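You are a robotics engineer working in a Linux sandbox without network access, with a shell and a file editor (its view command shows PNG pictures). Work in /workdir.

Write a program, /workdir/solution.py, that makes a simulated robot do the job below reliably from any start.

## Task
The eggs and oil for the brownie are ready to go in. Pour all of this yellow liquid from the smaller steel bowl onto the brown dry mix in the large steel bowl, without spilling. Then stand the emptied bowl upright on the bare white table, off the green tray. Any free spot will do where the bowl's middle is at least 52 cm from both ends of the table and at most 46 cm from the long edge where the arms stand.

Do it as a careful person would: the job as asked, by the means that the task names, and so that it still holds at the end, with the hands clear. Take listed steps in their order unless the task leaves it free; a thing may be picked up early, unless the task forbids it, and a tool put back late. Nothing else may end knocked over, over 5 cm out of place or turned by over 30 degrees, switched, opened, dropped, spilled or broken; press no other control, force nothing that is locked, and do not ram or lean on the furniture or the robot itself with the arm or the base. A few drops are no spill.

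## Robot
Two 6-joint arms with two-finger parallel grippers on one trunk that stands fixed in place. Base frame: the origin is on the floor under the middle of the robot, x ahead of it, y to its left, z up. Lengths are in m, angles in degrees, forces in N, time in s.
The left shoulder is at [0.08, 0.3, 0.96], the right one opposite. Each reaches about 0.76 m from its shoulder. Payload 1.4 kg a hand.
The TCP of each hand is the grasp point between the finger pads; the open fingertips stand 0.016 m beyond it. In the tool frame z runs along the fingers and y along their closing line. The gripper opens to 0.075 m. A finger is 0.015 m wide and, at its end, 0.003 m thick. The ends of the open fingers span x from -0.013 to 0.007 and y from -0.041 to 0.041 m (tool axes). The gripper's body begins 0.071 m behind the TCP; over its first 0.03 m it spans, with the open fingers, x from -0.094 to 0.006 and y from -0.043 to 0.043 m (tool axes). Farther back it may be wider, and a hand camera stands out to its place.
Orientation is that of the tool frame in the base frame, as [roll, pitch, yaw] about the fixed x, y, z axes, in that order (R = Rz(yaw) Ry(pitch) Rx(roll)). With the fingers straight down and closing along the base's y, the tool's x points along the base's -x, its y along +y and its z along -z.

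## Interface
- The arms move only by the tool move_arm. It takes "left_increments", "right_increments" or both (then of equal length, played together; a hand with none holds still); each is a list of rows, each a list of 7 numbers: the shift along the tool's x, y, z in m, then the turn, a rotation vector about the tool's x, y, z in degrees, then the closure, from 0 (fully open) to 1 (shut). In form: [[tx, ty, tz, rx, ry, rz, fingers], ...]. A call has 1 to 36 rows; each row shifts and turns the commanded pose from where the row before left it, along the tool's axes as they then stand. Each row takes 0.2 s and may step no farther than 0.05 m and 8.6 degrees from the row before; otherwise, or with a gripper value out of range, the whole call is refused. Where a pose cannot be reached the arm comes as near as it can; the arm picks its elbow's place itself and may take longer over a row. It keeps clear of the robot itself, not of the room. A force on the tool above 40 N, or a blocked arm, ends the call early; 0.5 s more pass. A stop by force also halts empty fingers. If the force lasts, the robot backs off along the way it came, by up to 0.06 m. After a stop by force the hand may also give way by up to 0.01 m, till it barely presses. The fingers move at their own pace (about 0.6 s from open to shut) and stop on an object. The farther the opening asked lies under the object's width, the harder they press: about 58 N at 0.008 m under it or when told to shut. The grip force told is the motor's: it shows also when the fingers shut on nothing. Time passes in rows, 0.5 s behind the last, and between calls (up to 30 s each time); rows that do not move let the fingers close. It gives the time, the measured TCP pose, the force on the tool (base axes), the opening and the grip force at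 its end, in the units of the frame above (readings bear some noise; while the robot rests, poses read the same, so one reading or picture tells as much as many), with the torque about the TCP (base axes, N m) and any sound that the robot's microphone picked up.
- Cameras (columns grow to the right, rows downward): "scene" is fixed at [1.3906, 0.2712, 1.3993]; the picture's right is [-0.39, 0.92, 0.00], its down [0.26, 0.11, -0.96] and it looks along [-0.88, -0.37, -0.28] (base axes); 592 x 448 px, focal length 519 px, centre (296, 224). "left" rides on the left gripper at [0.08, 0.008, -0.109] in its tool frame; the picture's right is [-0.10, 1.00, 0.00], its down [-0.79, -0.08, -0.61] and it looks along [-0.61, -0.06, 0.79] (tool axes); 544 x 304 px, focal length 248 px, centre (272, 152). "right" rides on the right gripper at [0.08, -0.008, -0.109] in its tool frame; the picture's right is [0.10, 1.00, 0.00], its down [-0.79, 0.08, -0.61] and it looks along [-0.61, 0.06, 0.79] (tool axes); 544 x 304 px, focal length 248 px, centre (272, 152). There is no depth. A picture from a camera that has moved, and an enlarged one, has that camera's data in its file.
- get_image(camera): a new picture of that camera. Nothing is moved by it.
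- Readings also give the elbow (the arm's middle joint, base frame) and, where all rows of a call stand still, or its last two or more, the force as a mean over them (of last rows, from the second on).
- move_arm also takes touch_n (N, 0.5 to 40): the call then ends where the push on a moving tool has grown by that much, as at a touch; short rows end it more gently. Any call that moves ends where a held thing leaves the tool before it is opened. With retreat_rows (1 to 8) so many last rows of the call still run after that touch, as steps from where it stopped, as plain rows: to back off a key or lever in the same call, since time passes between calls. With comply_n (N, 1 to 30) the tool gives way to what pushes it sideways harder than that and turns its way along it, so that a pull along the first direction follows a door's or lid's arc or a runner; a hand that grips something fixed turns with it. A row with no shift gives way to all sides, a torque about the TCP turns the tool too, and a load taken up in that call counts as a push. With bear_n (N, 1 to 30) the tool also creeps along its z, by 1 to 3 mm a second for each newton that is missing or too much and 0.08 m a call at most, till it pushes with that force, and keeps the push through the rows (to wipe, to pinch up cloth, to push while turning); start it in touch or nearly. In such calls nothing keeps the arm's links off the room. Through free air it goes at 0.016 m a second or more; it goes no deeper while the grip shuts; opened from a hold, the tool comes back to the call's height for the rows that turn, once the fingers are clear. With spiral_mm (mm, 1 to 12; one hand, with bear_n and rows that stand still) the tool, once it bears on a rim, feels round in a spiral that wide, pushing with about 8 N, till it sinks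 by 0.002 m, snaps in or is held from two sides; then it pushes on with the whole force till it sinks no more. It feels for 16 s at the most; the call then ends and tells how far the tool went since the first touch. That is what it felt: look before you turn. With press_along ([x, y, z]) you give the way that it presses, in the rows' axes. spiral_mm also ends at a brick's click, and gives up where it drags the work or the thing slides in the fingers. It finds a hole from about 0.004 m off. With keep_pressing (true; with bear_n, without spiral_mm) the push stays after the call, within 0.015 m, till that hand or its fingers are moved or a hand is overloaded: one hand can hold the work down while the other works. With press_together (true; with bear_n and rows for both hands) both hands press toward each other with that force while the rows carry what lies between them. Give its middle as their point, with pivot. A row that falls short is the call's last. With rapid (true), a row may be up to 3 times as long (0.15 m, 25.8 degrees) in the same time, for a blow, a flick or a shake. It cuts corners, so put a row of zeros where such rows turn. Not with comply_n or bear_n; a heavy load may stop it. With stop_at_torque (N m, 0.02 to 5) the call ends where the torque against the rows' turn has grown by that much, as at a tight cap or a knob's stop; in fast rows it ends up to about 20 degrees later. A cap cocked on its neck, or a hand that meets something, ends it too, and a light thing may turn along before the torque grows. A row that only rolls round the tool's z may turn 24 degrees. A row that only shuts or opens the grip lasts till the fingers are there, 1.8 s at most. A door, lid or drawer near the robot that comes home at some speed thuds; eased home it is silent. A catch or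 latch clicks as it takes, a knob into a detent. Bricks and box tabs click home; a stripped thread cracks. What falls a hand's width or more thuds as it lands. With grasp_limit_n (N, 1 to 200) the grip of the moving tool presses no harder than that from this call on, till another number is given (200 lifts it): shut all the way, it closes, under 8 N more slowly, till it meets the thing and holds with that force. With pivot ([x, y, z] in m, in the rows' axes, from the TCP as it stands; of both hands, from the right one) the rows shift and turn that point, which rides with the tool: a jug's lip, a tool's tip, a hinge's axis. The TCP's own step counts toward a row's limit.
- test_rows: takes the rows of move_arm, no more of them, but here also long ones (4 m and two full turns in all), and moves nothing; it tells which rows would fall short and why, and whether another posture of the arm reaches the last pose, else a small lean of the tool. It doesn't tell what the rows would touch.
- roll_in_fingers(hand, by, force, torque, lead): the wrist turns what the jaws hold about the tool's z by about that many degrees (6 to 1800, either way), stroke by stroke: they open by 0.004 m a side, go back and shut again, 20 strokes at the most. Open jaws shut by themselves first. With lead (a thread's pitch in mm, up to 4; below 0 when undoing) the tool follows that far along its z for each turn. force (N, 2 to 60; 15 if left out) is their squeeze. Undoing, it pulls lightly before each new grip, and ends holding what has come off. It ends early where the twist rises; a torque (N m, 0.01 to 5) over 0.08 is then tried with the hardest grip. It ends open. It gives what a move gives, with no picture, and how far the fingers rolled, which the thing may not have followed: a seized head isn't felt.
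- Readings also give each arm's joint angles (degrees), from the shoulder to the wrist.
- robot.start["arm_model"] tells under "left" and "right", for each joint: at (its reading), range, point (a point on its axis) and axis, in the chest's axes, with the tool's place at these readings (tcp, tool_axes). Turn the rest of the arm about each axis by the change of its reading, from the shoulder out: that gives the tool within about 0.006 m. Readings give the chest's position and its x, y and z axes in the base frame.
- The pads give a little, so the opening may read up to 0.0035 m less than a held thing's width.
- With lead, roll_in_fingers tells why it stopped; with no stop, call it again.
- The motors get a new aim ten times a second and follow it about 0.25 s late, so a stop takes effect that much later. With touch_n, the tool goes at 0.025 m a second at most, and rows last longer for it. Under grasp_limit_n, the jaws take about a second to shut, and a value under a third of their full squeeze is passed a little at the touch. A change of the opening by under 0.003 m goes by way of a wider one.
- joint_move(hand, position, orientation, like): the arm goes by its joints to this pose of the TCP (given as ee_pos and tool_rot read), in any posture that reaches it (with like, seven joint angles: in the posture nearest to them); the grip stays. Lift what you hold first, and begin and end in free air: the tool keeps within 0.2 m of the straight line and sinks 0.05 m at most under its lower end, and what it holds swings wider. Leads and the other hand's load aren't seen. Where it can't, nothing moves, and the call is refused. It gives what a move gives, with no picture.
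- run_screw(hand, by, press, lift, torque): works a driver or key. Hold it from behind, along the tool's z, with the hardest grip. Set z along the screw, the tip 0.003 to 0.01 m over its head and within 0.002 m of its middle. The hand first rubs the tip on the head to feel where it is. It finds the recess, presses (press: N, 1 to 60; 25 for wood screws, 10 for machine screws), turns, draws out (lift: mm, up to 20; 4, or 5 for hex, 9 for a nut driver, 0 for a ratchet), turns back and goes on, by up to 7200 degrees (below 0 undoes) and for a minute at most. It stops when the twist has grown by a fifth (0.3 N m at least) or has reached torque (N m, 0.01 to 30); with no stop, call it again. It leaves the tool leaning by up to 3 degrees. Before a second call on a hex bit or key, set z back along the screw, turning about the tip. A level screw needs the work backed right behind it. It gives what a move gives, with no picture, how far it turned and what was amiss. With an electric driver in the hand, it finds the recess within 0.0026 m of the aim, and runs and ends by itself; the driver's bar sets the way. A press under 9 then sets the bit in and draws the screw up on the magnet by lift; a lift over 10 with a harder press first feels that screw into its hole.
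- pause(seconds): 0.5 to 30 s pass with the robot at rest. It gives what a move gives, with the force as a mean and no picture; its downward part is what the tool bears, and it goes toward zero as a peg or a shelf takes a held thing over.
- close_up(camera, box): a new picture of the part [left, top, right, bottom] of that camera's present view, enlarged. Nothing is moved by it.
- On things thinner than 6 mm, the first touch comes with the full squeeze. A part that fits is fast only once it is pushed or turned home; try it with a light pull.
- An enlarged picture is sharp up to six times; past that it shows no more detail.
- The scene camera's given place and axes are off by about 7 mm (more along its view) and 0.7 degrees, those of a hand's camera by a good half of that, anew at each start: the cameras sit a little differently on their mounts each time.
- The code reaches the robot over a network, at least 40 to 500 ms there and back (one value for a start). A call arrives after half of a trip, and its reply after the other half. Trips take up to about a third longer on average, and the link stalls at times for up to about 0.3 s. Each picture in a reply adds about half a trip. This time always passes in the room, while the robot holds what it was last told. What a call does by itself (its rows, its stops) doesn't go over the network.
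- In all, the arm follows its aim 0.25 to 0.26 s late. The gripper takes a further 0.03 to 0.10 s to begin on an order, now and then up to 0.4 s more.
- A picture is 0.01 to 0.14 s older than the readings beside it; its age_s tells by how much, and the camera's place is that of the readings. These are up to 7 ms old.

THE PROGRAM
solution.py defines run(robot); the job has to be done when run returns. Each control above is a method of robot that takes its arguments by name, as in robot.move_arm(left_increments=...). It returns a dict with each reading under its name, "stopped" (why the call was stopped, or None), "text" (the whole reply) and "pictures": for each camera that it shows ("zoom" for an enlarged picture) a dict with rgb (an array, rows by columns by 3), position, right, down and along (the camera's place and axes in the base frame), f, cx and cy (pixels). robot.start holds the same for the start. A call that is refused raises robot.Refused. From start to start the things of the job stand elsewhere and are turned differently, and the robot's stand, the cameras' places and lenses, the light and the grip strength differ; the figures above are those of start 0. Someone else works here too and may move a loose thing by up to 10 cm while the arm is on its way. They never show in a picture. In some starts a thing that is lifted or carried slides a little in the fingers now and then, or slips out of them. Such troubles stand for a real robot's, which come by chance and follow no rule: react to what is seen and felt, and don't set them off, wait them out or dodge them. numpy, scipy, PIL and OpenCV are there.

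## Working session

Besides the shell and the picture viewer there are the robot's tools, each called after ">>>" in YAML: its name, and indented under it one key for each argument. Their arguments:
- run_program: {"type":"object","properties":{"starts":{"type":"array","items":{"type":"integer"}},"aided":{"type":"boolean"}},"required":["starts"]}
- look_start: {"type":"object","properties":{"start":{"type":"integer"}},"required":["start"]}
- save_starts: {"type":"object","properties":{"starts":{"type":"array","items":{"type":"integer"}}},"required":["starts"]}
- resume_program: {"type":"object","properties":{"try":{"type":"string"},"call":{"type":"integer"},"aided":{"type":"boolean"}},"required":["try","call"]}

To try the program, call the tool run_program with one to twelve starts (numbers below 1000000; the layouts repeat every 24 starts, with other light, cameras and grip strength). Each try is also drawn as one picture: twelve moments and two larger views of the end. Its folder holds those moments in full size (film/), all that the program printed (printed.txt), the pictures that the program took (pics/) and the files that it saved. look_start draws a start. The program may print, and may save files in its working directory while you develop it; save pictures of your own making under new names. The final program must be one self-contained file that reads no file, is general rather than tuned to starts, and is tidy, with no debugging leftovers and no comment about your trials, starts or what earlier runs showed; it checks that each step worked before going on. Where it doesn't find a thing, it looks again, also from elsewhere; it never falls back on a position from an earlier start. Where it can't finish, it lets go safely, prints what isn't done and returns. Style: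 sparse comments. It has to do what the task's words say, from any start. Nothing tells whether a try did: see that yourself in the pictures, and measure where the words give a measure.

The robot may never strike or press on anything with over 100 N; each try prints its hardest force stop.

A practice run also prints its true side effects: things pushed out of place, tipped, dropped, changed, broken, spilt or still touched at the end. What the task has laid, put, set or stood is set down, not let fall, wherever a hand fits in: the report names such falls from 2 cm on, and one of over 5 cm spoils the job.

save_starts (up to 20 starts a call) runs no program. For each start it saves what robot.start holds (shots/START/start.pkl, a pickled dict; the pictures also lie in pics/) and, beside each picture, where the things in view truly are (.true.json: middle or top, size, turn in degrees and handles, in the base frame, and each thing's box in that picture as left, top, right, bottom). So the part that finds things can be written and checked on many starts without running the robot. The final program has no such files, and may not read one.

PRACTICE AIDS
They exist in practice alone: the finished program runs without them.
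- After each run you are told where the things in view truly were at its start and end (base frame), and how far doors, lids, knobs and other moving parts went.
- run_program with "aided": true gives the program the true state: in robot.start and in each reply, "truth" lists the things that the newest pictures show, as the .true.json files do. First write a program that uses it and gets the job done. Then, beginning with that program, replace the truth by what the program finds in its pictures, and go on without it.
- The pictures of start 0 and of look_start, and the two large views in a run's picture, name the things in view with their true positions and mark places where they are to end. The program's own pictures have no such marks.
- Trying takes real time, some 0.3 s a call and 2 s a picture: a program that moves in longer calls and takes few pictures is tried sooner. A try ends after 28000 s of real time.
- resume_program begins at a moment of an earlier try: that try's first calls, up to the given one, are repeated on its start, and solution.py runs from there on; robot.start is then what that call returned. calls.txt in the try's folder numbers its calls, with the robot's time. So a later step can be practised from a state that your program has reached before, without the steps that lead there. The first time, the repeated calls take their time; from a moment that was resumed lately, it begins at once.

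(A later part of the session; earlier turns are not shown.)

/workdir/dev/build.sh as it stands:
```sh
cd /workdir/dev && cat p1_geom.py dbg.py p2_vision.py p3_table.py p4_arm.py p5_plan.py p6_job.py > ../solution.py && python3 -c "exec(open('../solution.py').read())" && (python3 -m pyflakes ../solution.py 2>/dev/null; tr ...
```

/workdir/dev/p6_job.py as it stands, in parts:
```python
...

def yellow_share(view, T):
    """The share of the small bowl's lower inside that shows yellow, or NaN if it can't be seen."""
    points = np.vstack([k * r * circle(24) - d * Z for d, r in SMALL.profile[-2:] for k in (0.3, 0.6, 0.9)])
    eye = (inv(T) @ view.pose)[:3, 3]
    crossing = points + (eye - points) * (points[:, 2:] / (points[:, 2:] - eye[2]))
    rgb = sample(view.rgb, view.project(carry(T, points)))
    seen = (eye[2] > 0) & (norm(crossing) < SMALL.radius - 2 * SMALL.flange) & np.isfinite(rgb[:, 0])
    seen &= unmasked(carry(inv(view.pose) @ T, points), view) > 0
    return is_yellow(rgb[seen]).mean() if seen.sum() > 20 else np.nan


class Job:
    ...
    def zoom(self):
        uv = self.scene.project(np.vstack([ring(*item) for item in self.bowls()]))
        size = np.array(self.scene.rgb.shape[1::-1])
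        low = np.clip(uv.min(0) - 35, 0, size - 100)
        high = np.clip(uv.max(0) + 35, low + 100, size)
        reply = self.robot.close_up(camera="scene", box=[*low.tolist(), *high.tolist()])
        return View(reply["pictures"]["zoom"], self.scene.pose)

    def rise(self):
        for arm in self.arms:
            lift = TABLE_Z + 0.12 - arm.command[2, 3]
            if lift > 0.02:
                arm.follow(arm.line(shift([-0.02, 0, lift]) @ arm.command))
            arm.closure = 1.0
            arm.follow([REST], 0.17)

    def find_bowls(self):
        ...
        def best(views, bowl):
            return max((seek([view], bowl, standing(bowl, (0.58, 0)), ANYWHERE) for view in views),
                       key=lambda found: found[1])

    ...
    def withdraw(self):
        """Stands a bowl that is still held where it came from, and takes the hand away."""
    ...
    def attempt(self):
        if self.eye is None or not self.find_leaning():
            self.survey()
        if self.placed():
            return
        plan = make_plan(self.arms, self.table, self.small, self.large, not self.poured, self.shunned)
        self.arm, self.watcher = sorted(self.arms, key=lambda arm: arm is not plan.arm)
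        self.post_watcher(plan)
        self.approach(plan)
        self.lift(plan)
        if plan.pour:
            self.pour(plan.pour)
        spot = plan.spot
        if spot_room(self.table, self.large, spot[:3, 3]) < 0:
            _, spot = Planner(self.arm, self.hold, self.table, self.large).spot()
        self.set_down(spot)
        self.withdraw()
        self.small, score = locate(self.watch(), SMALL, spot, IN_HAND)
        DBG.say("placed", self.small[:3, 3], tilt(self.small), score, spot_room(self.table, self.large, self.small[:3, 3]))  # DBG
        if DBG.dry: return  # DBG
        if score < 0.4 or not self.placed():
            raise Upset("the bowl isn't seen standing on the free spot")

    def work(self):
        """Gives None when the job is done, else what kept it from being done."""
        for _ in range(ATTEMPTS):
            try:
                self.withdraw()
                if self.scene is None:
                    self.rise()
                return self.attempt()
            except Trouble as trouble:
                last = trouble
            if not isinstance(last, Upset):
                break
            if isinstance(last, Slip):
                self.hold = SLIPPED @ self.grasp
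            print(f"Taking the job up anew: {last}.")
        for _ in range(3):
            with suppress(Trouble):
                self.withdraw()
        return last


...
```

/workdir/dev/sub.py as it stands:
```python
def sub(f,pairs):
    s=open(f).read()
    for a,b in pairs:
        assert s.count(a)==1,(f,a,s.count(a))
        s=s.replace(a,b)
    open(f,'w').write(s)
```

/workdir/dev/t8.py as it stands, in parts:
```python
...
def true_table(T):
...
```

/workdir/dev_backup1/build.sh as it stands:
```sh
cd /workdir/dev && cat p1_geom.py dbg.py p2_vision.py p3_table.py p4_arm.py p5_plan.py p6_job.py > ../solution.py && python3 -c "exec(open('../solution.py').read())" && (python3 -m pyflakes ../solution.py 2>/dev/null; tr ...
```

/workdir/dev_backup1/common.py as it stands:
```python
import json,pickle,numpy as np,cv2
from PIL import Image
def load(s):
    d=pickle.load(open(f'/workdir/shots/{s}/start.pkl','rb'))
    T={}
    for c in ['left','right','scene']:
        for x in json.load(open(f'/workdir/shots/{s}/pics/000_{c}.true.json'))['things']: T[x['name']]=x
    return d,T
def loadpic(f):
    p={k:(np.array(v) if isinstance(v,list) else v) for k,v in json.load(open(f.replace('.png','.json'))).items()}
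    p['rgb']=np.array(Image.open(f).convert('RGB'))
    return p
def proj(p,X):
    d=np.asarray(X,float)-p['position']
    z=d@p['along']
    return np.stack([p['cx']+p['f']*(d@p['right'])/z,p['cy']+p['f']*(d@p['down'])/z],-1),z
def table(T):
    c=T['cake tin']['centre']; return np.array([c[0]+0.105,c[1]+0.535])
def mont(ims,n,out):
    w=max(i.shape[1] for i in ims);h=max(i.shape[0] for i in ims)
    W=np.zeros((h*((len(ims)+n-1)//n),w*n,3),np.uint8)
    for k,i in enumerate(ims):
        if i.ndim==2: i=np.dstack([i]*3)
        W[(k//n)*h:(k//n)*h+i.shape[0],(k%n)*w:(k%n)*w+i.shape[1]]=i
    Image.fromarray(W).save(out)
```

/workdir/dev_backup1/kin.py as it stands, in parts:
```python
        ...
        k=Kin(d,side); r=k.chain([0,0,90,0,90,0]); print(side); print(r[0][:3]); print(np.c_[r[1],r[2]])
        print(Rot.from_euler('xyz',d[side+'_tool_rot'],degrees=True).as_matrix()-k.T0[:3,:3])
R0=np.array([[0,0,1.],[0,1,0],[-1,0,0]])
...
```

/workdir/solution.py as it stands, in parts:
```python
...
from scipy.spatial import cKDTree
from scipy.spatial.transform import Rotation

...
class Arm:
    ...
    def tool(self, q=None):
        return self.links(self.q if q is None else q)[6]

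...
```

>>> run_program:
  starts: [87,80,83,88,89,90,93,98,99,103]
  aided: true

```text
start 87: the program ran to its end; ended at 0 s after 0 calls; force stops 0; side effects: none; picture: runs/019_start87/film.png
truly, at the start (base frame, m): small mixing bowl middle [0.532, -0.269, 0.95], turned 90.0 degrees; large mixing bowl middle [0.572, -0.024, 0.961], turned 90.0 degrees; hazelnut dish middle [0.47, 0.445, 0.923], turned 90.0 degrees; lid middle [0.39, 0.55, 1.02], turned 75.0 degrees; cocoa tin middle [0.39, 0.55, 0.963], turned 75.0 degrees; cake tin middle [0.465, -0.585, 0.937], turned 90.0 degrees; small hanging ring middle [0.453, -0.207, 0.965], turned to 90.0 degrees (shut 8.0, open 100.0); silicone spatula middle [0.465, -0.745, 0.906], turned -178.0 degrees; lid middle [0.4, 0.67, 1.067], turned 90.0 degrees; sugar jar middle [0.4, 0.67, 0.982], turned 90.0 degrees; fork middle [0.624, 0.035, 0.98], turned -111.0 degrees; cereal bowl middle [0.648, -0.497, 0.931], turned 90.0 degrees; spoon middle [0.515, 0.65, 0.909], turned 98.0 degrees
truly, at the end (base frame, m): small mixing bowl middle [0.532, -0.269, 0.95], turned 90.0 degrees; large mixing bowl middle [0.572, -0.024, 0.961], turned 90.0 degrees; hazelnut dish middle [0.47, 0.445, 0.923], turned 90.0 degrees; lid middle [0.39, 0.55, 1.02], turned 75.0 degrees; cocoa tin middle [0.39, 0.55, 0.963], turned 75.0 degrees; cake tin middle [0.465, -0.585, 0.937], turned 90.0 degrees; small hanging ring middle [0.453, -0.207, 0.965], turned to 90.0 degrees (shut 8.0, open 100.0); silicone spatula middle [0.465, -0.745, 0.906], turned -178.0 degrees; lid middle [0.4, 0.67, 1.067], turned 90.0 degrees; sugar jar middle [0.4, 0.67, 0.982], turned 90.0 degrees; fork middle [0.624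, 0.035, 0.98], turned -111.0 degrees; cereal bowl middle [0.648, -0.497, 0.931], turned 90.0 degrees; spoon middle [0.515, 0.65, 0.909], turned 98.0 degrees
truly, parts that move: small hanging ring turns from 8 (shut) to 100 (open) degrees: 90 at the start, 90 to 90 on the way, 90 at the end

start 80: the program ran to its end; ended at 0 s after 0 calls; force stops 0; side effects: none; picture: runs/019_start80/film.png
truly, at the start (base frame, m): small mixing bowl middle [0.484, -0.161, 0.95], turned 90.0 degrees; large mixing bowl middle [0.524, 0.084, 0.961], turned 90.0 degrees; white table top [0.57, -0.05, 0.9], turned 90.0 degrees; hazelnut dish middle [0.47, 0.445, 0.923], turned 90.0 degrees; cocoa tin middle [0.39, 0.55, 0.963], turned 75.0 degrees; cake tin middle [0.465, -0.585, 0.937], turned 90.0 degrees; fork middle [0.576, 0.143, 0.98], turned -111.0 degrees; silicone spatula middle [0.465, -0.745, 0.906], turned -178.0 degrees; serving tray middle [0.521, -0.028, 0.915], turned 90.0 degrees; cereal bowl middle [0.648, -0.497, 0.931], turned 90.0 degrees; spoon middle [0.515, 0.65, 0.909], turned 98.0 degrees
truly, at the end (base frame, m): small mixing bowl middle [0.484, -0.161, 0.95], turned 90.0 degrees; large mixing bowl middle [0.524, 0.084, 0.961], turned 90.0 degrees; white table top [0.57, -0.05, 0.9], turned 90.0 degrees; hazelnut dish middle [0.47, 0.445, 0.923], turned 90.0 degrees; cocoa tin middle [0.39, 0.55, 0.963], turned 75.0 degrees; cake tin middle [0.465, -0.585, 0.937], turned 90.0 degrees; fork middle [0.576, 0.143, 0.98], turned -111.0 degrees; silicone spatula middle [0.465, -0.745, 0.906], turned -178.0 degrees; serving tray middle [0.521, -0.028, 0.915], turned 90.0 degrees; cereal bowl middle [0.648, -0.497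, 0.931], turned 90.0 degrees; spoon middle [0.515, 0.65, 0.909], turned 98.0 degrees

start 83: the program ran to its end; ended at 0 s after 0 calls; force stops 0; side effects: none; picture: runs/019_start83/film.png
truly, at the start (base frame, m): small mixing bowl middle [0.582, -0.3, 0.95], turned 90.0 degrees; large mixing bowl middle [0.622, -0.055, 0.961], turned 90.0 degrees; hazelnut dish middle [0.52, 0.445, 0.923], turned 90.0 degrees; cocoa tin middle [0.44, 0.55, 0.963], turned 75.0 degrees; lid middle [0.44, 0.55, 1.02], turned 75.0 degrees; serving tray middle [0.619, -0.167, 0.915], turned 90.0 degrees; cake tin middle [0.515, -0.585, 0.937], turned 90.0 degrees; cereal bowl middle [0.698, -0.497, 0.931], turned 90.0 degrees
truly, at the end (base frame, m): small mixing bowl middle [0.582, -0.3, 0.95], turned 90.0 degrees; large mixing bowl middle [0.622, -0.055, 0.961], turned 90.0 degrees; hazelnut dish middle [0.52, 0.445, 0.923], turned 90.0 degrees; cocoa tin middle [0.44, 0.55, 0.963], turned 75.0 degrees; lid middle [0.44, 0.55, 1.02], turned 75.0 degrees; serving tray middle [0.619, -0.167, 0.915], turned 90.0 degrees; cake tin middle [0.515, -0.585, 0.937], turned 90.0 degrees; cereal bowl middle [0.698, -0.497, 0.931], turned 90.0 degrees

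start 88: the program ran to its end; ended at 0 s after 0 calls; force stops 0; side effects: none; picture: runs/019_start88/film.png
truly, at the start (base frame, m): small mixing bowl middle [0.532, -0.214, 0.95], turned 90.0 degrees; large mixing bowl middle [0.572, 0.031, 0.961], turned 90.0 degrees; cake tin middle [0.465, -0.535, 0.937], turned 90.0 degrees; hazelnut dish middle [0.47, 0.495, 0.923], turned 90.0 degrees; lid middle [0.39, 0.6, 1.02], turned 75.0 degrees; cocoa tin middle [0.39, 0.6, 0.963], turned 75.0 degrees; silicone spatula middle [0.465, -0.695, 0.906], turned -178.0 degrees; fork middle [0.624, 0.09, 0.98], turned -111.0 degrees; small hanging ring middle [0.453, -0.152, 0.965], turned to 90.0 degrees (shut 8.0, open 100.0); cereal bowl middle [0.648, -0.447, 0.931], turned 90.0 degrees; whisk middle [0.475, -0.79, 0.927], turned 168.0 degrees
truly, at the end (base frame, m): small mixing bowl middle [0.532, -0.214, 0.95], turned 90.0 degrees; large mixing bowl middle [0.572, 0.031, 0.961], turned 90.0 degrees; cake tin middle [0.465, -0.535, 0.937], turned 90.0 degrees; hazelnut dish middle [0.47, 0.495, 0.923], turned 90.0 degrees; lid middle [0.39, 0.6, 1.02], turned 75.0 degrees; cocoa tin middle [0.39, 0.6, 0.963], turned 75.0 degrees; silicone spatula middle [0.465, -0.695, 0.906], turned -178.0 degrees; fork middle [0.624, 0.09, 0.98], turned -111.0 degrees; small hanging ring middle [0.453, -0.152, 0.965], turned to 90.0 degrees (shut 8.0, open 100.0); cereal bowl middle [0.648, -0.447, 0.931], turned 90.0 degrees; whisk middle [0.475, -0.79, 0.927], turned 168.0 degrees
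truly, parts that move: small hanging ring turns from 8 (shut) to 100 (open) degrees: 90 at the start, 90 to 90 on the way, 90 at the end

start 89: the program ran to its end; ended at 0 s after 0 calls; force stops 0; side effects: none; picture: runs/019_start89/film.png
truly, at the start (base frame, m): small mixing bowl middle [0.582, -0.031, 0.95], turned 90.0 degrees; large mixing bowl middle [0.622, 0.214, 0.961], turned 90.0 degrees; white table top [0.62, 0.0, 0.9], turned 90.0 degrees; hazelnut dish middle [0.52, 0.495, 0.923], turned 90.0 degrees; cake tin middle [0.515, -0.535, 0.937], turned 90.0 degrees; serving tray middle [0.619, 0.102, 0.915], turned 90.0 degrees; fork middle [0.674, 0.273, 0.98], turned -111.0 degrees; cereal bowl middle [0.698, -0.447, 0.931], turned 90.0 degrees; silicone spatula middle [0.515, -0.695, 0.906], turned -178.0 degrees
truly, at the end (base frame, m): small mixing bowl middle [0.582, -0.031, 0.95], turned 90.0 degrees; large mixing bowl middle [0.622, 0.214, 0.961], turned 90.0 degrees; white table top [0.62, 0.0, 0.9], turned 90.0 degrees; hazelnut dish middle [0.52, 0.495, 0.923], turned 90.0 degrees; cake tin middle [0.515, -0.535, 0.937], turned 90.0 degrees; serving tray middle [0.619, 0.102, 0.915], turned 90.0 degrees; fork middle [0.674, 0.273, 0.98], turned -111.0 degrees; cereal bowl middle [0.698, -0.447, 0.931], turned 90.0 degrees; silicone spatula middle [0.515, -0.695, 0.906], turned -178.0 degrees

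start 90: the program ran to its end; ended at 0 s after 0 calls; force stops 0; side effects: none; picture: runs/019_start90/film.png
truly, at the start (base frame, m): small mixing bowl middle [0.603, -0.161, 0.95], turned 90.0 degrees; large mixing bowl middle [0.643, 0.084, 0.961], turned 90.0 degrees; white table top [0.57, -0.05, 0.9], turned 90.0 degrees; hazelnut dish middle [0.47, 0.445, 0.923], turned 90.0 degrees; lid middle [0.39, 0.55, 1.02], turned 75.0 degrees; cocoa tin middle [0.39, 0.55, 0.963], turned 75.0 degrees; cake tin middle [0.465, -0.585, 0.937], turned 90.0 degrees; silicone spatula middle [0.465, -0.745, 0.906], turned -178.0 degrees; fork middle [0.695, 0.143, 0.98], turned -111.0 degrees; cereal bowl middle [0.648, -0.497, 0.931], turned 90.0 degrees; spoon middle [0.515, 0.65, 0.909], turned 98.0 degrees
truly, at the end (base frame, m): small mixing bowl middle [0.603, -0.161, 0.95], turned 90.0 degrees; large mixing bowl middle [0.643, 0.084, 0.961], turned 90.0 degrees; white table top [0.57, -0.05, 0.9], turned 90.0 degrees; hazelnut dish middle [0.47, 0.445, 0.923], turned 90.0 degrees; lid middle [0.39, 0.55, 1.02], turned 75.0 degrees; cocoa tin middle [0.39, 0.55, 0.963], turned 75.0 degrees; cake tin middle [0.465, -0.585, 0.937], turned 90.0 degrees; silicone spatula middle [0.465, -0.745, 0.906], turned -178.0 degrees; fork middle [0.695, 0.143, 0.98], turned -111.0 degrees; cereal bowl middle [0.648, -0.497, 0.931], turned 90.0 degrees; spoon middle [0.515, 0.65, 0.909], turned 98.0 degrees

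start 93: the program ran to its end; ended at 0 s after 0 calls; force stops 0; side effects: none; picture: runs/019_start93/film.png
truly, at the start (base frame, m): small mixing bowl middle [0.582, -0.207, 0.95], turned 90.0 degrees; large mixing bowl middle [0.622, 0.038, 0.961], turned 90.0 degrees; hazelnut dish middle [0.52, 0.445, 0.923], turned 90.0 degrees; cocoa tin middle [0.44, 0.55, 0.963], turned 75.0 degrees; lid middle [0.44, 0.55, 1.02], turned 75.0 degrees; cake tin middle [0.515, -0.585, 0.937], turned 90.0 degrees; serving tray middle [0.619, -0.074, 0.915], turned 90.0 degrees; sugar jar middle [0.45, 0.67, 0.982], turned 90.0 degrees; fork middle [0.674, 0.097, 0.98], turned -111.0 degrees; lid middle [0.45, 0.67, 1.067], turned 90.0 degrees; cereal bowl middle [0.698, -0.497, 0.931], turned 90.0 degrees
truly, at the end (base frame, m): small mixing bowl middle [0.582, -0.207, 0.95], turned 90.0 degrees; large mixing bowl middle [0.622, 0.038, 0.961], turned 90.0 degrees; hazelnut dish middle [0.52, 0.445, 0.923], turned 90.0 degrees; cocoa tin middle [0.44, 0.55, 0.963], turned 75.0 degrees; lid middle [0.44, 0.55, 1.02], turned 75.0 degrees; cake tin middle [0.515, -0.585, 0.937], turned 90.0 degrees; serving tray middle [0.619, -0.074, 0.915], turned 90.0 degrees; sugar jar middle [0.45, 0.67, 0.982], turned 90.0 degrees; fork middle [0.674, 0.097, 0.98], turned -111.0 degrees; lid middle [0.45, 0.67, 1.067], turned 90.0 degrees; cereal bowl middle [0.698, -0.497, 0.931], turned 90.0 degrees

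start 98: the program ran to its end; ended at 0 s after 0 calls; force stops 0; side effects: none; picture: runs/019_start98/film.png
truly, at the start (base frame, m): small mixing bowl middle [0.486, -0.111, 0.95], turned 90.0 degrees; large mixing bowl middle [0.526, 0.134, 0.961], turned 90.0 degrees; white table top [0.62, 0.0, 0.9], turned 90.0 degrees; hazelnut dish middle [0.52, 0.495, 0.923], turned 90.0 degrees; fork middle [0.578, 0.193, 0.98], turned -111.0 degrees; cake tin middle [0.515, -0.535, 0.937], turned 90.0 degrees; cocoa tin middle [0.44, 0.6, 0.963], turned 75.0 degrees; serving tray middle [0.523, 0.022, 0.915], turned 90.0 degrees; lid middle [0.44, 0.6, 1.02], turned 75.0 degrees; cereal bowl middle [0.698, -0.447, 0.931], turned 90.0 degrees; silicone spatula middle [0.515, -0.695, 0.906], turned -178.0 degrees; large hanging ring middle [0.636, 0.033, 0.992], turned to 33.2 degrees (shut 8.0, open 100.0)
truly, at the end (base frame, m): small mixing bowl middle [0.486, -0.111, 0.95], turned 90.0 degrees; large mixing bowl middle [0.526, 0.134, 0.961], turned 90.0 degrees; white table top [0.62, 0.0, 0.9], turned 90.0 degrees; hazelnut dish middle [0.52, 0.495, 0.923], turned 90.0 degrees; fork middle [0.578, 0.193, 0.98], turned -111.0 degrees; cake tin middle [0.515, -0.535, 0.937], turned 90.0 degrees; cocoa tin middle [0.44, 0.6, 0.963], turned 75.0 degrees; serving tray middle [0.523, 0.022, 0.915], turned 90.0 degrees; lid middle [0.44, 0.6, 1.02], turned 75.0 degrees; cereal bowl middle [0.698, -0.447, 0.931], turned 90.0 degrees; silicone spatula middle [0.515, -0.695, 0.906], turned -178.0 degrees; large hanging ring middle [0.636, 0.033, 0.992], turned to 33.2 degrees (shut 8.0, open 100.0)
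truly, parts that move: large hanging ring turns from 8 (shut) to 100 (open) degrees: 33.2 at the start, 33.2 to 33.2 on the way, 33.2 at the end

start 99: the program ran to its end; ended at 0 s after 0 calls; force stops 0; side effects: none; picture: runs/019_start99/film.png
truly, at the start (base frame, m): small mixing bowl middle [0.442, -0.161, 0.95], turned 90.0 degrees; large mixing bowl middle [0.482, 0.084, 0.961], turned 90.0 degrees; white table top [0.62, -0.05, 0.9], turned 90.0 degrees; hazelnut dish middle [0.52, 0.445, 0.923], turned 90.0 degrees; cocoa tin middle [0.44, 0.55, 0.963], turned 75.0 degrees; fork middle [0.534, 0.143, 0.98], turned -111.0 degrees; cake tin middle [0.515, -0.585, 0.937], turned 90.0 degrees; lid middle [0.44, 0.55, 1.02], turned 75.0 degrees; serving tray middle [0.479, -0.028, 0.915], turned 90.0 degrees; silicone spatula middle [0.515, -0.745, 0.906], turned -178.0 degrees; cereal bowl middle [0.698, -0.497, 0.931], turned 90.0 degrees; split ring middle [0.606, -0.021, 0.973], turned to 0.0 degrees (shut -70.0, open 70.0)
truly, at the end (base frame, m): small mixing bowl middle [0.442, -0.161, 0.95], turned 90.0 degrees; large mixing bowl middle [0.482, 0.084, 0.961], turned 90.0 degrees; white table top [0.62, -0.05, 0.9], turned 90.0 degrees; hazelnut dish middle [0.52, 0.445, 0.923], turned 90.0 degrees; cocoa tin middle [0.44, 0.55, 0.963], turned 75.0 degrees; fork middle [0.534, 0.143, 0.98], turned -111.0 degrees; cake tin middle [0.515, -0.585, 0.937], turned 90.0 degrees; lid middle [0.44, 0.55, 1.02], turned 75.0 degrees; serving tray middle [0.479, -0.028, 0.915], turned 90.0 degrees; silicone spatula middle [0.515, -0.745, 0.906], turned -178.0 degrees; cereal bowl middle [0.698, -0.497, 0.931], turned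 90.0 degrees; split ring middle [0.606, -0.021, 0.973], turned to 0.0 degrees (shut -70.0, open 70.0)
truly, parts that move: split ring turns from -70 (shut) to 70 (open) degrees: 0 at the start, 0 to 0 on the way, 0 at the end

start 103: the program ran to its end; ended at 0 s after 0 calls; force stops 0; side effects: none; picture: runs/019_start103/film.png
truly, at the start (base frame, m): small mixing bowl middle [0.518, -0.011, 0.95], turned 90.0 degrees; large mixing bowl middle [0.558, 0.234, 0.961], turned 90.0 degrees; white table top [0.62, 0.1, 0.9], turned 90.0 degrees; cake tin middle [0.515, -0.435, 0.937], turned 90.0 degrees; hazelnut dish middle [0.52, 0.595, 0.923], turned 90.0 degrees; fork middle [0.61, 0.293, 0.98], turned -111.0 degrees; cocoa tin middle [0.44, 0.7, 0.963], turned 75.0 degrees; serving tray middle [0.555, 0.122, 0.915], turned 90.0 degrees; lid middle [0.44, 0.7, 1.02], turned 75.0 degrees; cereal bowl middle [0.698, -0.347, 0.931], turned 90.0 degrees
truly, at the end (base frame, m): small mixing bowl middle [0.518, -0.011, 0.95], turned 90.0 degrees; large mixing bowl middle [0.558, 0.234, 0.961], turned 90.0 degrees; white table top [0.62, 0.1, 0.9], turned 90.0 degrees; cake tin middle [0.515, -0.435, 0.937], turned 90.0 degrees; hazelnut dish middle [0.52, 0.595, 0.923], turned 90.0 degrees; fork middle [0.61, 0.293, 0.98], turned -111.0 degrees; cocoa tin middle [0.44, 0.7, 0.963], turned 75.0 degrees; serving tray middle [0.555, 0.122, 0.915], turned 90.0 degrees; lid middle [0.44, 0.7, 1.02], turned 75.0 degrees; cereal bowl middle [0.698, -0.347, 0.931], turned 90.0 degrees
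```

```bash
cd /workdir/dev; python3 - <<'E'
from sub import sub
sub('p6_job.py',[('''                self.withdraw()
                if self.scene is None:
                    self.rise()
''','''                if self.scene is None:
                    self.rise()
                self.withdraw()
''')])
E
bash build.sh; cat > mock.py <<'E'
# offline smoke test of ../solution.py with stubbed vision
import sys,t8,numpy as np
from common import *
def trial(s,events):
    G={};exec(open('/workdir/solution.py').read(),G)
    st,T=load(s);tb=t8.true_table(T);tb.__class__=G['Table']
    true={G['SMALL']:G['standing'](G['SMALL'],T['small mixing bowl']['centre']),G['LARGE']:G['standing'](G['LARGE'],T['large mixing bowl']['centre'])}
    G['Table']=lambda *a:tb;G['aim']=lambda *a:1;G['adjust']=lambda v,b:[x[1] for x in b];G['seek']=lambda v,b,T,s:(true[b],.9)
    G['locate']=lambda v,b,T,s:(T,.8);G['View'].score=lambda *a:.8;G['yellow_share']=lambda *a:0.
    if 'DBG' in G:
        for k in 'say move held fit save draw'.split(): setattr(G['DBG'],k,lambda *a:None)
    jobs=[];J=G['Job'];i0=J.__init__
    def init(self,r): i0(self,r);jobs.append(self)
    J.__init__=init
    class Rb:
        start=st;n=0;held=0;w=.0104
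        class Refused(Exception): pass
        def rep(s,stop=None):
            r=dict(st,stopped=stop,text='');j=jobs[0]
            for a in j.arms:
                M=a.tool();r[a.side+'_ee_pos']=M[:3,3];r[a.side+'_tool_rot']=G['Rotation'].from_matrix(M[:3,:3]).as_euler('xyz',degrees=True)
                r[a.side+'_width']=s.w if a is j.arm and j.at_bowl and a.closure==1 else .075*(1-a.closure)
            if not j.at_bowl: s.w=.0104
            return r
        def move_arm(s,**k):
            rows=np.array(list(k.values())[0]);assert len(rows)<=36 and np.isfinite(rows).all();s.n+=1;stop=None
            if jobs[0].arm.held_width:
                s.held+=1;e=events.get(s.held)
                if isinstance(e,float): s.w=e;stop='left the tool' if e==0 else None
                else: stop=e
            return s.rep(stop)
        def pause(s,**k): return s.rep()
        joint_move=pause
        def get_image(s,camera): return st
        def close_up(s,camera,box): return dict(pictures=dict(zoom=st['pictures']['scene']))
    r=Rb();G['run'](r);print('layout',s,events,'moves',r.n,'held',r.held,jobs[0].poured,jobs[0].small[:3,3])
trial(0,{});trial(17,{3:.003,12:0.});trial(16,{9:'blocked',14:'force 45',55:.003})
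E
python3 mock.py
```

```text
layout 0 {} moves 45 held 28 True [ 0.406 -0.356  0.99 ]
Taking the job up anew: the bowl slipped.
Taking the job up anew: the bowl slipped.
layout 17 {3: 0.003, 12: 0.0} moves 90 held 41 True [ 0.454 -0.228  0.99 ]
Taking the job up anew: the right arm stopped early (force 45).
layout 16 {9: 'blocked', 14: 'force 45', 55: 0.003} moves 85 held 53 True [0.398 0.244 0.99 ]
```

>>> run_program:
  starts: [87,80,83,88,89,90,93,98,103]
  aided: true

```text
start 87: the program ran to its end; ended at 596 s after 404 calls; force stops 0; side effects: none; picture: runs/020_start87/film.png
truly, at the start (base frame, m): small mixing bowl middle [0.532, -0.269, 0.95], turned 90.0 degrees; large mixing bowl middle [0.572, -0.024, 0.961], turned 90.0 degrees; hazelnut dish middle [0.47, 0.445, 0.923], turned 90.0 degrees; lid middle [0.39, 0.55, 1.02], turned 75.0 degrees; cocoa tin middle [0.39, 0.55, 0.963], turned 75.0 degrees; cake tin middle [0.465, -0.585, 0.937], turned 90.0 degrees; small hanging ring middle [0.453, -0.207, 0.965], turned to 90.0 degrees (shut 8.0, open 100.0); silicone spatula middle [0.465, -0.745, 0.906], turned -178.0 degrees; lid middle [0.4, 0.67, 1.067], turned 90.0 degrees; sugar jar middle [0.4, 0.67, 0.982], turned 90.0 degrees; fork middle [0.624, 0.035, 0.98], turned -111.0 degrees; cereal bowl middle [0.648, -0.497, 0.931], turned 90.0 degrees; spoon middle [0.515, 0.65, 0.909], turned 98.0 degrees
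truly, at the end (base frame, m): small mixing bowl middle [0.411, 0.229, 0.946], turned 123.0 degrees; large mixing bowl middle [0.573, -0.023, 0.961], turned 90.0 degrees; small hanging ring middle [0.312, 0.238, 0.961], turned to 95.8 degrees (shut 8.0, open 100.0); cake tin middle [0.465, -0.585, 0.937], turned 90.0 degrees
truly, parts that move: small hanging ring turns from 8 (shut) to 100 (open) degrees: 90 at the start, 14.1 to 99.9 on the way, 95.8 at the end; large hanging ring turns from 8 (shut) to 100 (open) degrees: 33.2 at the start, 33.2 to 37.6 on the way, 37.6 at the end; split ring turns from -70 (shut) to 70 (open) degrees: 0 at the start, 0 to 0 on the way, 0 at the end

start 80: the program ran to its end; ended at 383 s after 214 calls; force stops 0; side effects: none; picture: runs/020_start80/film.png
truly, at the start (base frame, m): small mixing bowl middle [0.484, -0.161, 0.95], turned 90.0 degrees; large mixing bowl middle [0.524, 0.084, 0.961], turned 90.0 degrees; white table top [0.57, -0.05, 0.9], turned 90.0 degrees; hazelnut dish middle [0.47, 0.445, 0.923], turned 90.0 degrees; cocoa tin middle [0.39, 0.55, 0.963], turned 75.0 degrees; cake tin middle [0.465, -0.585, 0.937], turned 90.0 degrees; fork middle [0.576, 0.143, 0.98], turned -111.0 degrees; silicone spatula middle [0.465, -0.745, 0.906], turned -178.0 degrees; serving tray middle [0.521, -0.028, 0.915], turned 90.0 degrees; cereal bowl middle [0.648, -0.497, 0.931], turned 90.0 degrees; spoon middle [0.515, 0.65, 0.909], turned 98.0 degrees
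truly, at the end (base frame, m): small mixing bowl middle [0.422, -0.366, 0.946], turned 81.0 degrees; large mixing bowl middle [0.524, 0.084, 0.961], turned 90.0 degrees; white table top [0.57, -0.05, 0.9], turned 90.0 degrees; small hanging ring middle [0.351, -0.288, 0.962], turned to 72.0 degrees (shut 8.0, open 100.0); fork middle [0.575, 0.142, 0.979], turned -110.0 degrees; cake tin middle [0.465, -0.585, 0.937], turned 90.0 degrees
truly, parts that move: large hanging ring turns from 8 (shut) to 100 (open) degrees: 33.2 at the start, 33.2 to 35.2 on the way, 35.2 at the end; split ring turns from -70 (shut) to 70 (open) degrees: 0 at the start, 0 to 0 on the way, 0 at the end; small hanging ring turns from 8 (shut) to 100 (open) degrees: 90 at the start, 15.4 to 91.7 on the way, 72 at the end

start 83: the program ran to its end; ended at 187 s after 91 calls; force stops 0; side effects: none; picture: runs/020_start83/film.png
truly, at the start (base frame, m): small mixing bowl middle [0.582, -0.3, 0.95], turned 90.0 degrees; large mixing bowl middle [0.622, -0.055, 0.961], turned 90.0 degrees; hazelnut dish middle [0.52, 0.445, 0.923], turned 90.0 degrees; cocoa tin middle [0.44, 0.55, 0.963], turned 75.0 degrees; lid middle [0.44, 0.55, 1.02], turned 75.0 degrees; serving tray middle [0.619, -0.167, 0.915], turned 90.0 degrees; cake tin middle [0.515, -0.585, 0.937], turned 90.0 degrees; cereal bowl middle [0.698, -0.497, 0.931], turned 90.0 degrees
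truly, at the end (base frame, m): small mixing bowl middle [0.452, 0.17, 0.946], turned 102.0 degrees; large mixing bowl middle [0.622, -0.055, 0.961], turned 90.0 degrees; small hanging ring middle [0.357, 0.216, 0.962], turned to 71.7 degrees (shut 8.0, open 100.0)
truly, parts that move: small hanging ring turns from 8 (shut) to 100 (open) degrees: 90 at the start, 10.3 to 91.1 on the way, 71.7 at the end; large hanging ring turns from 8 (shut) to 100 (open) degrees: 33.2 at the start, 33.2 to 34.6 on the way, 34.6 at the end; split ring turns from -70 (shut) to 70 (open) degrees: 0 at the start, 0 to 0 on the way, 0 at the end

start 88: the program ran to its end; ended at 854 s after 543 calls; force stops 0; side effects: none; picture: runs/020_start88/film.png
truly, at the start (base frame, m): small mixing bowl middle [0.532, -0.214, 0.95], turned 90.0 degrees; large mixing bowl middle [0.572, 0.031, 0.961], turned 90.0 degrees; cake tin middle [0.465, -0.535, 0.937], turned 90.0 degrees; hazelnut dish middle [0.47, 0.495, 0.923], turned 90.0 degrees; lid middle [0.39, 0.6, 1.02], turned 75.0 degrees; cocoa tin middle [0.39, 0.6, 0.963], turned 75.0 degrees; silicone spatula middle [0.465, -0.695, 0.906], turned -178.0 degrees; fork middle [0.624, 0.09, 0.98], turned -111.0 degrees; small hanging ring middle [0.453, -0.152, 0.965], turned to 90.0 degrees (shut 8.0, open 100.0); cereal bowl middle [0.648, -0.447, 0.931], turned 90.0 degrees; whisk middle [0.475, -0.79, 0.927], turned 168.0 degrees
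truly, at the end (base frame, m): small mixing bowl middle [0.383, 0.229, 0.946], turned 91.0 degrees; large mixing bowl middle [0.573, 0.031, 0.961], turned 91.0 degrees; cake tin middle [0.465, -0.535, 0.937], turned 90.0 degrees
truly, parts that move: small hanging ring turns from 8 (shut) to 100 (open) degrees: 90 at the start, 45.9 to 90 on the way, 89.7 at the end; large hanging ring turns from 8 (shut) to 100 (open) degrees: 33.2 at the start, 33.2 to 39 on the way, 39 at the end; split ring turns from -70 (shut) to 70 (open) degrees: 0 at the start, 0 to 0 on the way, 0 at the end

start 89: the program ran to its end; ended at 169 s after 90 calls; force stops 0; side effects: none; picture: runs/020_start89/film.png
truly, at the start (base frame, m): small mixing bowl middle [0.582, -0.031, 0.95], turned 90.0 degrees; large mixing bowl middle [0.622, 0.214, 0.961], turned 90.0 degrees; white table top [0.62, 0.0, 0.9], turned 90.0 degrees; hazelnut dish middle [0.52, 0.495, 0.923], turned 90.0 degrees; cake tin middle [0.515, -0.535, 0.937], turned 90.0 degrees; serving tray middle [0.619, 0.102, 0.915], turned 90.0 degrees; fork middle [0.674, 0.273, 0.98], turned -111.0 degrees; cereal bowl middle [0.698, -0.447, 0.931], turned 90.0 degrees; silicone spatula middle [0.515, -0.695, 0.906], turned -178.0 degrees
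truly, at the end (base frame, m): small mixing bowl middle [0.445, -0.224, 0.946], turned 59.0 degrees; large mixing bowl middle [0.622, 0.214, 0.961], turned 90.0 degrees; white table top [0.62, 0.0, 0.9], turned 90.0 degrees; lid middle [0.44, 0.6, 1.02], turned 75.0 degrees; small hanging ring middle [0.409, -0.13, 0.961], turned to 90.8 degrees (shut 8.0, open 100.0); cocoa tin middle [0.44, 0.6, 0.963], turned 75.0 degrees; hazelnut dish middle [0.52, 0.495, 0.923], turned 90.0 degrees
truly, parts that move: small hanging ring turns from 8 (shut) to 100 (open) degrees: 90 at the start, 90 to 92.1 on the way, 90.8 at the end; large hanging ring turns from 8 (shut) to 100 (open) degrees: 33.2 at the start, 33.2 to 34.4 on the way, 34.4 at the end; split ring turns from -70 (shut) to 70 (open) degrees: 0 at the start, 0 to 0 on the way, 0 at the end

start 90: the program ran to its end; ended at 596 s after 359 calls; force stops 0; side effects: egg bowl tipped; egg bowl is still touched; picture: runs/020_start90/film.png
truly, at the start (base frame, m): small mixing bowl middle [0.603, -0.161, 0.95], turned 90.0 degrees; large mixing bowl middle [0.643, 0.084, 0.961], turned 90.0 degrees; white table top [0.57, -0.05, 0.9], turned 90.0 degrees; hazelnut dish middle [0.47, 0.445, 0.923], turned 90.0 degrees; lid middle [0.39, 0.55, 1.02], turned 75.0 degrees; cocoa tin middle [0.39, 0.55, 0.963], turned 75.0 degrees; cake tin middle [0.465, -0.585, 0.937], turned 90.0 degrees; silicone spatula middle [0.465, -0.745, 0.906], turned -178.0 degrees; fork middle [0.695, 0.143, 0.98], turned -111.0 degrees; cereal bowl middle [0.648, -0.497, 0.931], turned 90.0 degrees; spoon middle [0.515, 0.65, 0.909], turned 98.0 degrees
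truly, at the end (base frame, m): small mixing bowl middle [0.551, -0.198, 0.976], turned 132.0 degrees; large mixing bowl middle [0.643, 0.083, 0.961], turned 90.0 degrees; white table top [0.57, -0.05, 0.9], turned 90.0 degrees; small hanging ring middle [0.469, -0.173, 1.025], turned to 100.0 degrees (shut 8.0, open 100.0); serving tray middle [0.639, -0.029, 0.915], turned 90.0 degrees; cereal bowl middle [0.648, -0.497, 0.931], turned 90.0 degrees; large hanging ring middle [0.752, -0.017, 0.991], turned to 38.3 degrees (shut 8.0, open 100.0); split ring middle [0.764, -0.02, 0.971], turned to 0.0 degrees (shut -70.0, open 70.0); lid middle [0.39, 0.55, 1.02], turned 75.0 degrees; cake tin middle [0.465, -0.585, 0.937], turned 90.0 degrees; hazelnut dish middle [0.47, 0.445, 0.923], turned 90.0 degrees; cocoa tin middle [0.39, 0.55, 0.963], turned 75.0 degrees; fork middle [0.692, 0.14, 0.979], turned -110.0 degrees
truly, parts that move: small hanging ring turns from 8 (shut) to 100 (open) degrees: 90 at the start, 78.8 to 100 on the way, 100 at the end; large hanging ring turns from 8 (shut) to 100 (open) degrees: 33.2 at the start, 33.2 to 38.3 on the way, 38.3 at the end; split ring turns from -70 (shut) to 70 (open) degrees: 0 at the start, 0 to 0 on the way, 0 at the end

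start 93: the program ran to its end; ended at 174 s after 92 calls; force stops 0; side effects: none; picture: runs/020_start93/film.png
truly, at the start (base frame, m): small mixing bowl middle [0.582, -0.207, 0.95], turned 90.0 degrees; large mixing bowl middle [0.622, 0.038, 0.961], turned 90.0 degrees; hazelnut dish middle [0.52, 0.445, 0.923], turned 90.0 degrees; cocoa tin middle [0.44, 0.55, 0.963], turned 75.0 degrees; lid middle [0.44, 0.55, 1.02], turned 75.0 degrees; cake tin middle [0.515, -0.585, 0.937], turned 90.0 degrees; serving tray middle [0.619, -0.074, 0.915], turned 90.0 degrees; sugar jar middle [0.45, 0.67, 0.982], turned 90.0 degrees; fork middle [0.674, 0.097, 0.98], turned -111.0 degrees; lid middle [0.45, 0.67, 1.067], turned 90.0 degrees; cereal bowl middle [0.698, -0.497, 0.931], turned 90.0 degrees
truly, at the end (base frame, m): small mixing bowl middle [0.436, -0.386, 0.946], turned 70.0 degrees; large mixing bowl middle [0.622, 0.038, 0.961], turned 90.0 degrees; white table top [0.62, -0.05, 0.9], turned 90.0 degrees; small hanging ring middle [0.381, -0.297, 0.962], turned to 72.6 degrees (shut 8.0, open 100.0)
truly, parts that move: small hanging ring turns from 8 (shut) to 100 (open) degrees: 90 at the start, 8 to 90.5 on the way, 72.6 at the end; large hanging ring turns from 8 (shut) to 100 (open) degrees: 33.2 at the start, 33.2 to 34.3 on the way, 34.3 at the end; split ring turns from -70 (shut) to 70 (open) degrees: 0 at the start, 0 to 0 on the way, 0 at the end

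start 98: the program ran to its end; ended at 161 s after 92 calls; force stops 0; side effects: none; picture: runs/020_start98/film.png
truly, at the start (base frame, m): small mixing bowl middle [0.486, -0.111, 0.95], turned 90.0 degrees; large mixing bowl middle [0.526, 0.134, 0.961], turned 90.0 degrees; white table top [0.62, 0.0, 0.9], turned 90.0 degrees; hazelnut dish middle [0.52, 0.495, 0.923], turned 90.0 degrees; fork middle [0.578, 0.193, 0.98], turned -111.0 degrees; cake tin middle [0.515, -0.535, 0.937], turned 90.0 degrees; cocoa tin middle [0.44, 0.6, 0.963], turned 75.0 degrees; serving tray middle [0.523, 0.022, 0.915], turned 90.0 degrees; lid middle [0.44, 0.6, 1.02], turned 75.0 degrees; cereal bowl middle [0.698, -0.447, 0.931], turned 90.0 degrees; silicone spatula middle [0.515, -0.695, 0.906], turned -178.0 degrees; large hanging ring middle [0.636, 0.033, 0.992], turned to 33.2 degrees (shut 8.0, open 100.0)
truly, at the end (base frame, m): small mixing bowl middle [0.452, -0.317, 0.946], turned 89.0 degrees; large mixing bowl middle [0.526, 0.134, 0.961], turned 90.0 degrees; white table top [0.62, 0.0, 0.9], turned 90.0 degrees; small hanging ring middle [0.371, -0.25, 0.962], turned to 72.2 degrees (shut 8.0, open 100.0); fork middle [0.577, 0.192, 0.98], turned -111.0 degrees; cake tin middle [0.515, -0.535, 0.937], turned 90.0 degrees
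truly, parts that move: large hanging ring turns from 8 (shut) to 100 (open) degrees: 33.2 at the start, 33.2 to 34.2 on the way, 34.2 at the end; small hanging ring turns from 8 (shut) to 100 (open) degrees: 90 at the start, 8.5 to 90.5 on the way, 72.2 at the end; split ring turns from -70 (shut) to 70 (open) degrees: 0 at the start, 0 to 0 on the way, 0 at the end

start 103: the program ran to its end; ended at 156 s after 91 calls; force stops 0; side effects: none; picture: runs/020_start103/film.png
truly, at the start (base frame, m): small mixing bowl middle [0.518, -0.011, 0.95], turned 90.0 degrees; large mixing bowl middle [0.558, 0.234, 0.961], turned 90.0 degrees; white table top [0.62, 0.1, 0.9], turned 90.0 degrees; cake tin middle [0.515, -0.435, 0.937], turned 90.0 degrees; hazelnut dish middle [0.52, 0.595, 0.923], turned 90.0 degrees; fork middle [0.61, 0.293, 0.98], turned -111.0 degrees; cocoa tin middle [0.44, 0.7, 0.963], turned 75.0 degrees; serving tray middle [0.555, 0.122, 0.915], turned 90.0 degrees; lid middle [0.44, 0.7, 1.02], turned 75.0 degrees; cereal bowl middle [0.698, -0.347, 0.931], turned 90.0 degrees
truly, at the end (base frame, m): small mixing bowl middle [0.444, -0.233, 0.946], turned 63.0 degrees; large mixing bowl middle [0.558, 0.234, 0.961], turned 90.0 degrees; white table top [0.62, 0.1, 0.9], turned 90.0 degrees; small hanging ring middle [0.401, -0.142, 0.961], turned to 92.1 degrees (shut 8.0, open 100.0); fork middle [0.609, 0.292, 0.98], turned -111.0 degrees
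truly, parts that move: small hanging ring turns from 8 (shut) to 100 (open) degrees: 90 at the start, 90 to 92.1 on the way, 92.1 at the end; large hanging ring turns from 8 (shut) to 100 (open) degrees: 33.2 at the start, 33.2 to 34.2 on the way, 34.2 at the end; split ring turns from -70 (shut) to 70 (open) degrees: 0 at the start, 0 to 0 on the way, 0 at the end
```

```bash
cd /workdir; ls; ls runs 2>/dev/null | tail -20; cd dev; ls; wc -l p*.py dbg.py; cat g.sh f.sh
```

```text
dev
dev_backup1
mont.py
pics
runs
shots
solution.py
start0
tab.py
018_start87
019_start103
019_start80
019_start83
019_start87
019_start88
019_start89
019_start90
019_start93
019_start98
019_start99
020_start103
020_start80
020_start83
020_start87
020_start88
020_start89
020_start90
020_start93
020_start98
b1.py
b2.py
build.sh
c3.pkl
common.py
dbg.py
exp1.py
exp2.py
exp3.py
exp4.py
exp_lib.py
exp_view.py
f.sh
g.sh
kin.py
lib.py
mkresume.py
mock.py
old_p2.py
old_p3.py
old_p4.py
own.py
p1_geom.py
p2_vision.py
p3_table.py
p4_arm.py
p5_plan.py
p6_job.py
search.py
search2.py
show.py
spots.py
sub.py
t1.py
t10.py
t11.py
t12.py
t2.py
t3.py
t4.py
t5.py
t6.py
t7.py
t8.py
t9.py
top.py
viewsearch.py
  133 p1_geom.py
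  171 p2_vision.py
  122 p3_table.py
  256 p4_arm.py
  123 p5_plan.py
  406 p6_job.py
   82 dbg.py
 1293 total
for d in /workdir/runs/$1; do r=$(basename $d); echo "== $r"; grep -E "hold \[|anew|Not done|FAULT|Trace|^inspect|^placed" $d/printed.txt | sed -E 's/.*hold \[ *[-0-9.]+ +[-0-9.]+ +(-?)0\.0?([0-9]*) *\].*/\1\2/; s/^inspect.*/GRASP/; s/Taking the job up anew: (.{0,36}).*/<\1>/; s/FAULT.*hand\): (.{0,20}).*/FAULT(\1)/' | paste -s -d' '; done
grep -v -E "^(viewpoint|travel|scene|option)|refresh|track" /workdir/runs/$1/printed.txt | sed -n "/^inspect/,\$p" | sed -e 's/TRUE-this/T/; s/stopped in row/STOP/; s/; the commanded pose[^)]*//' | tr -s ' ' | cut -c1-150
```

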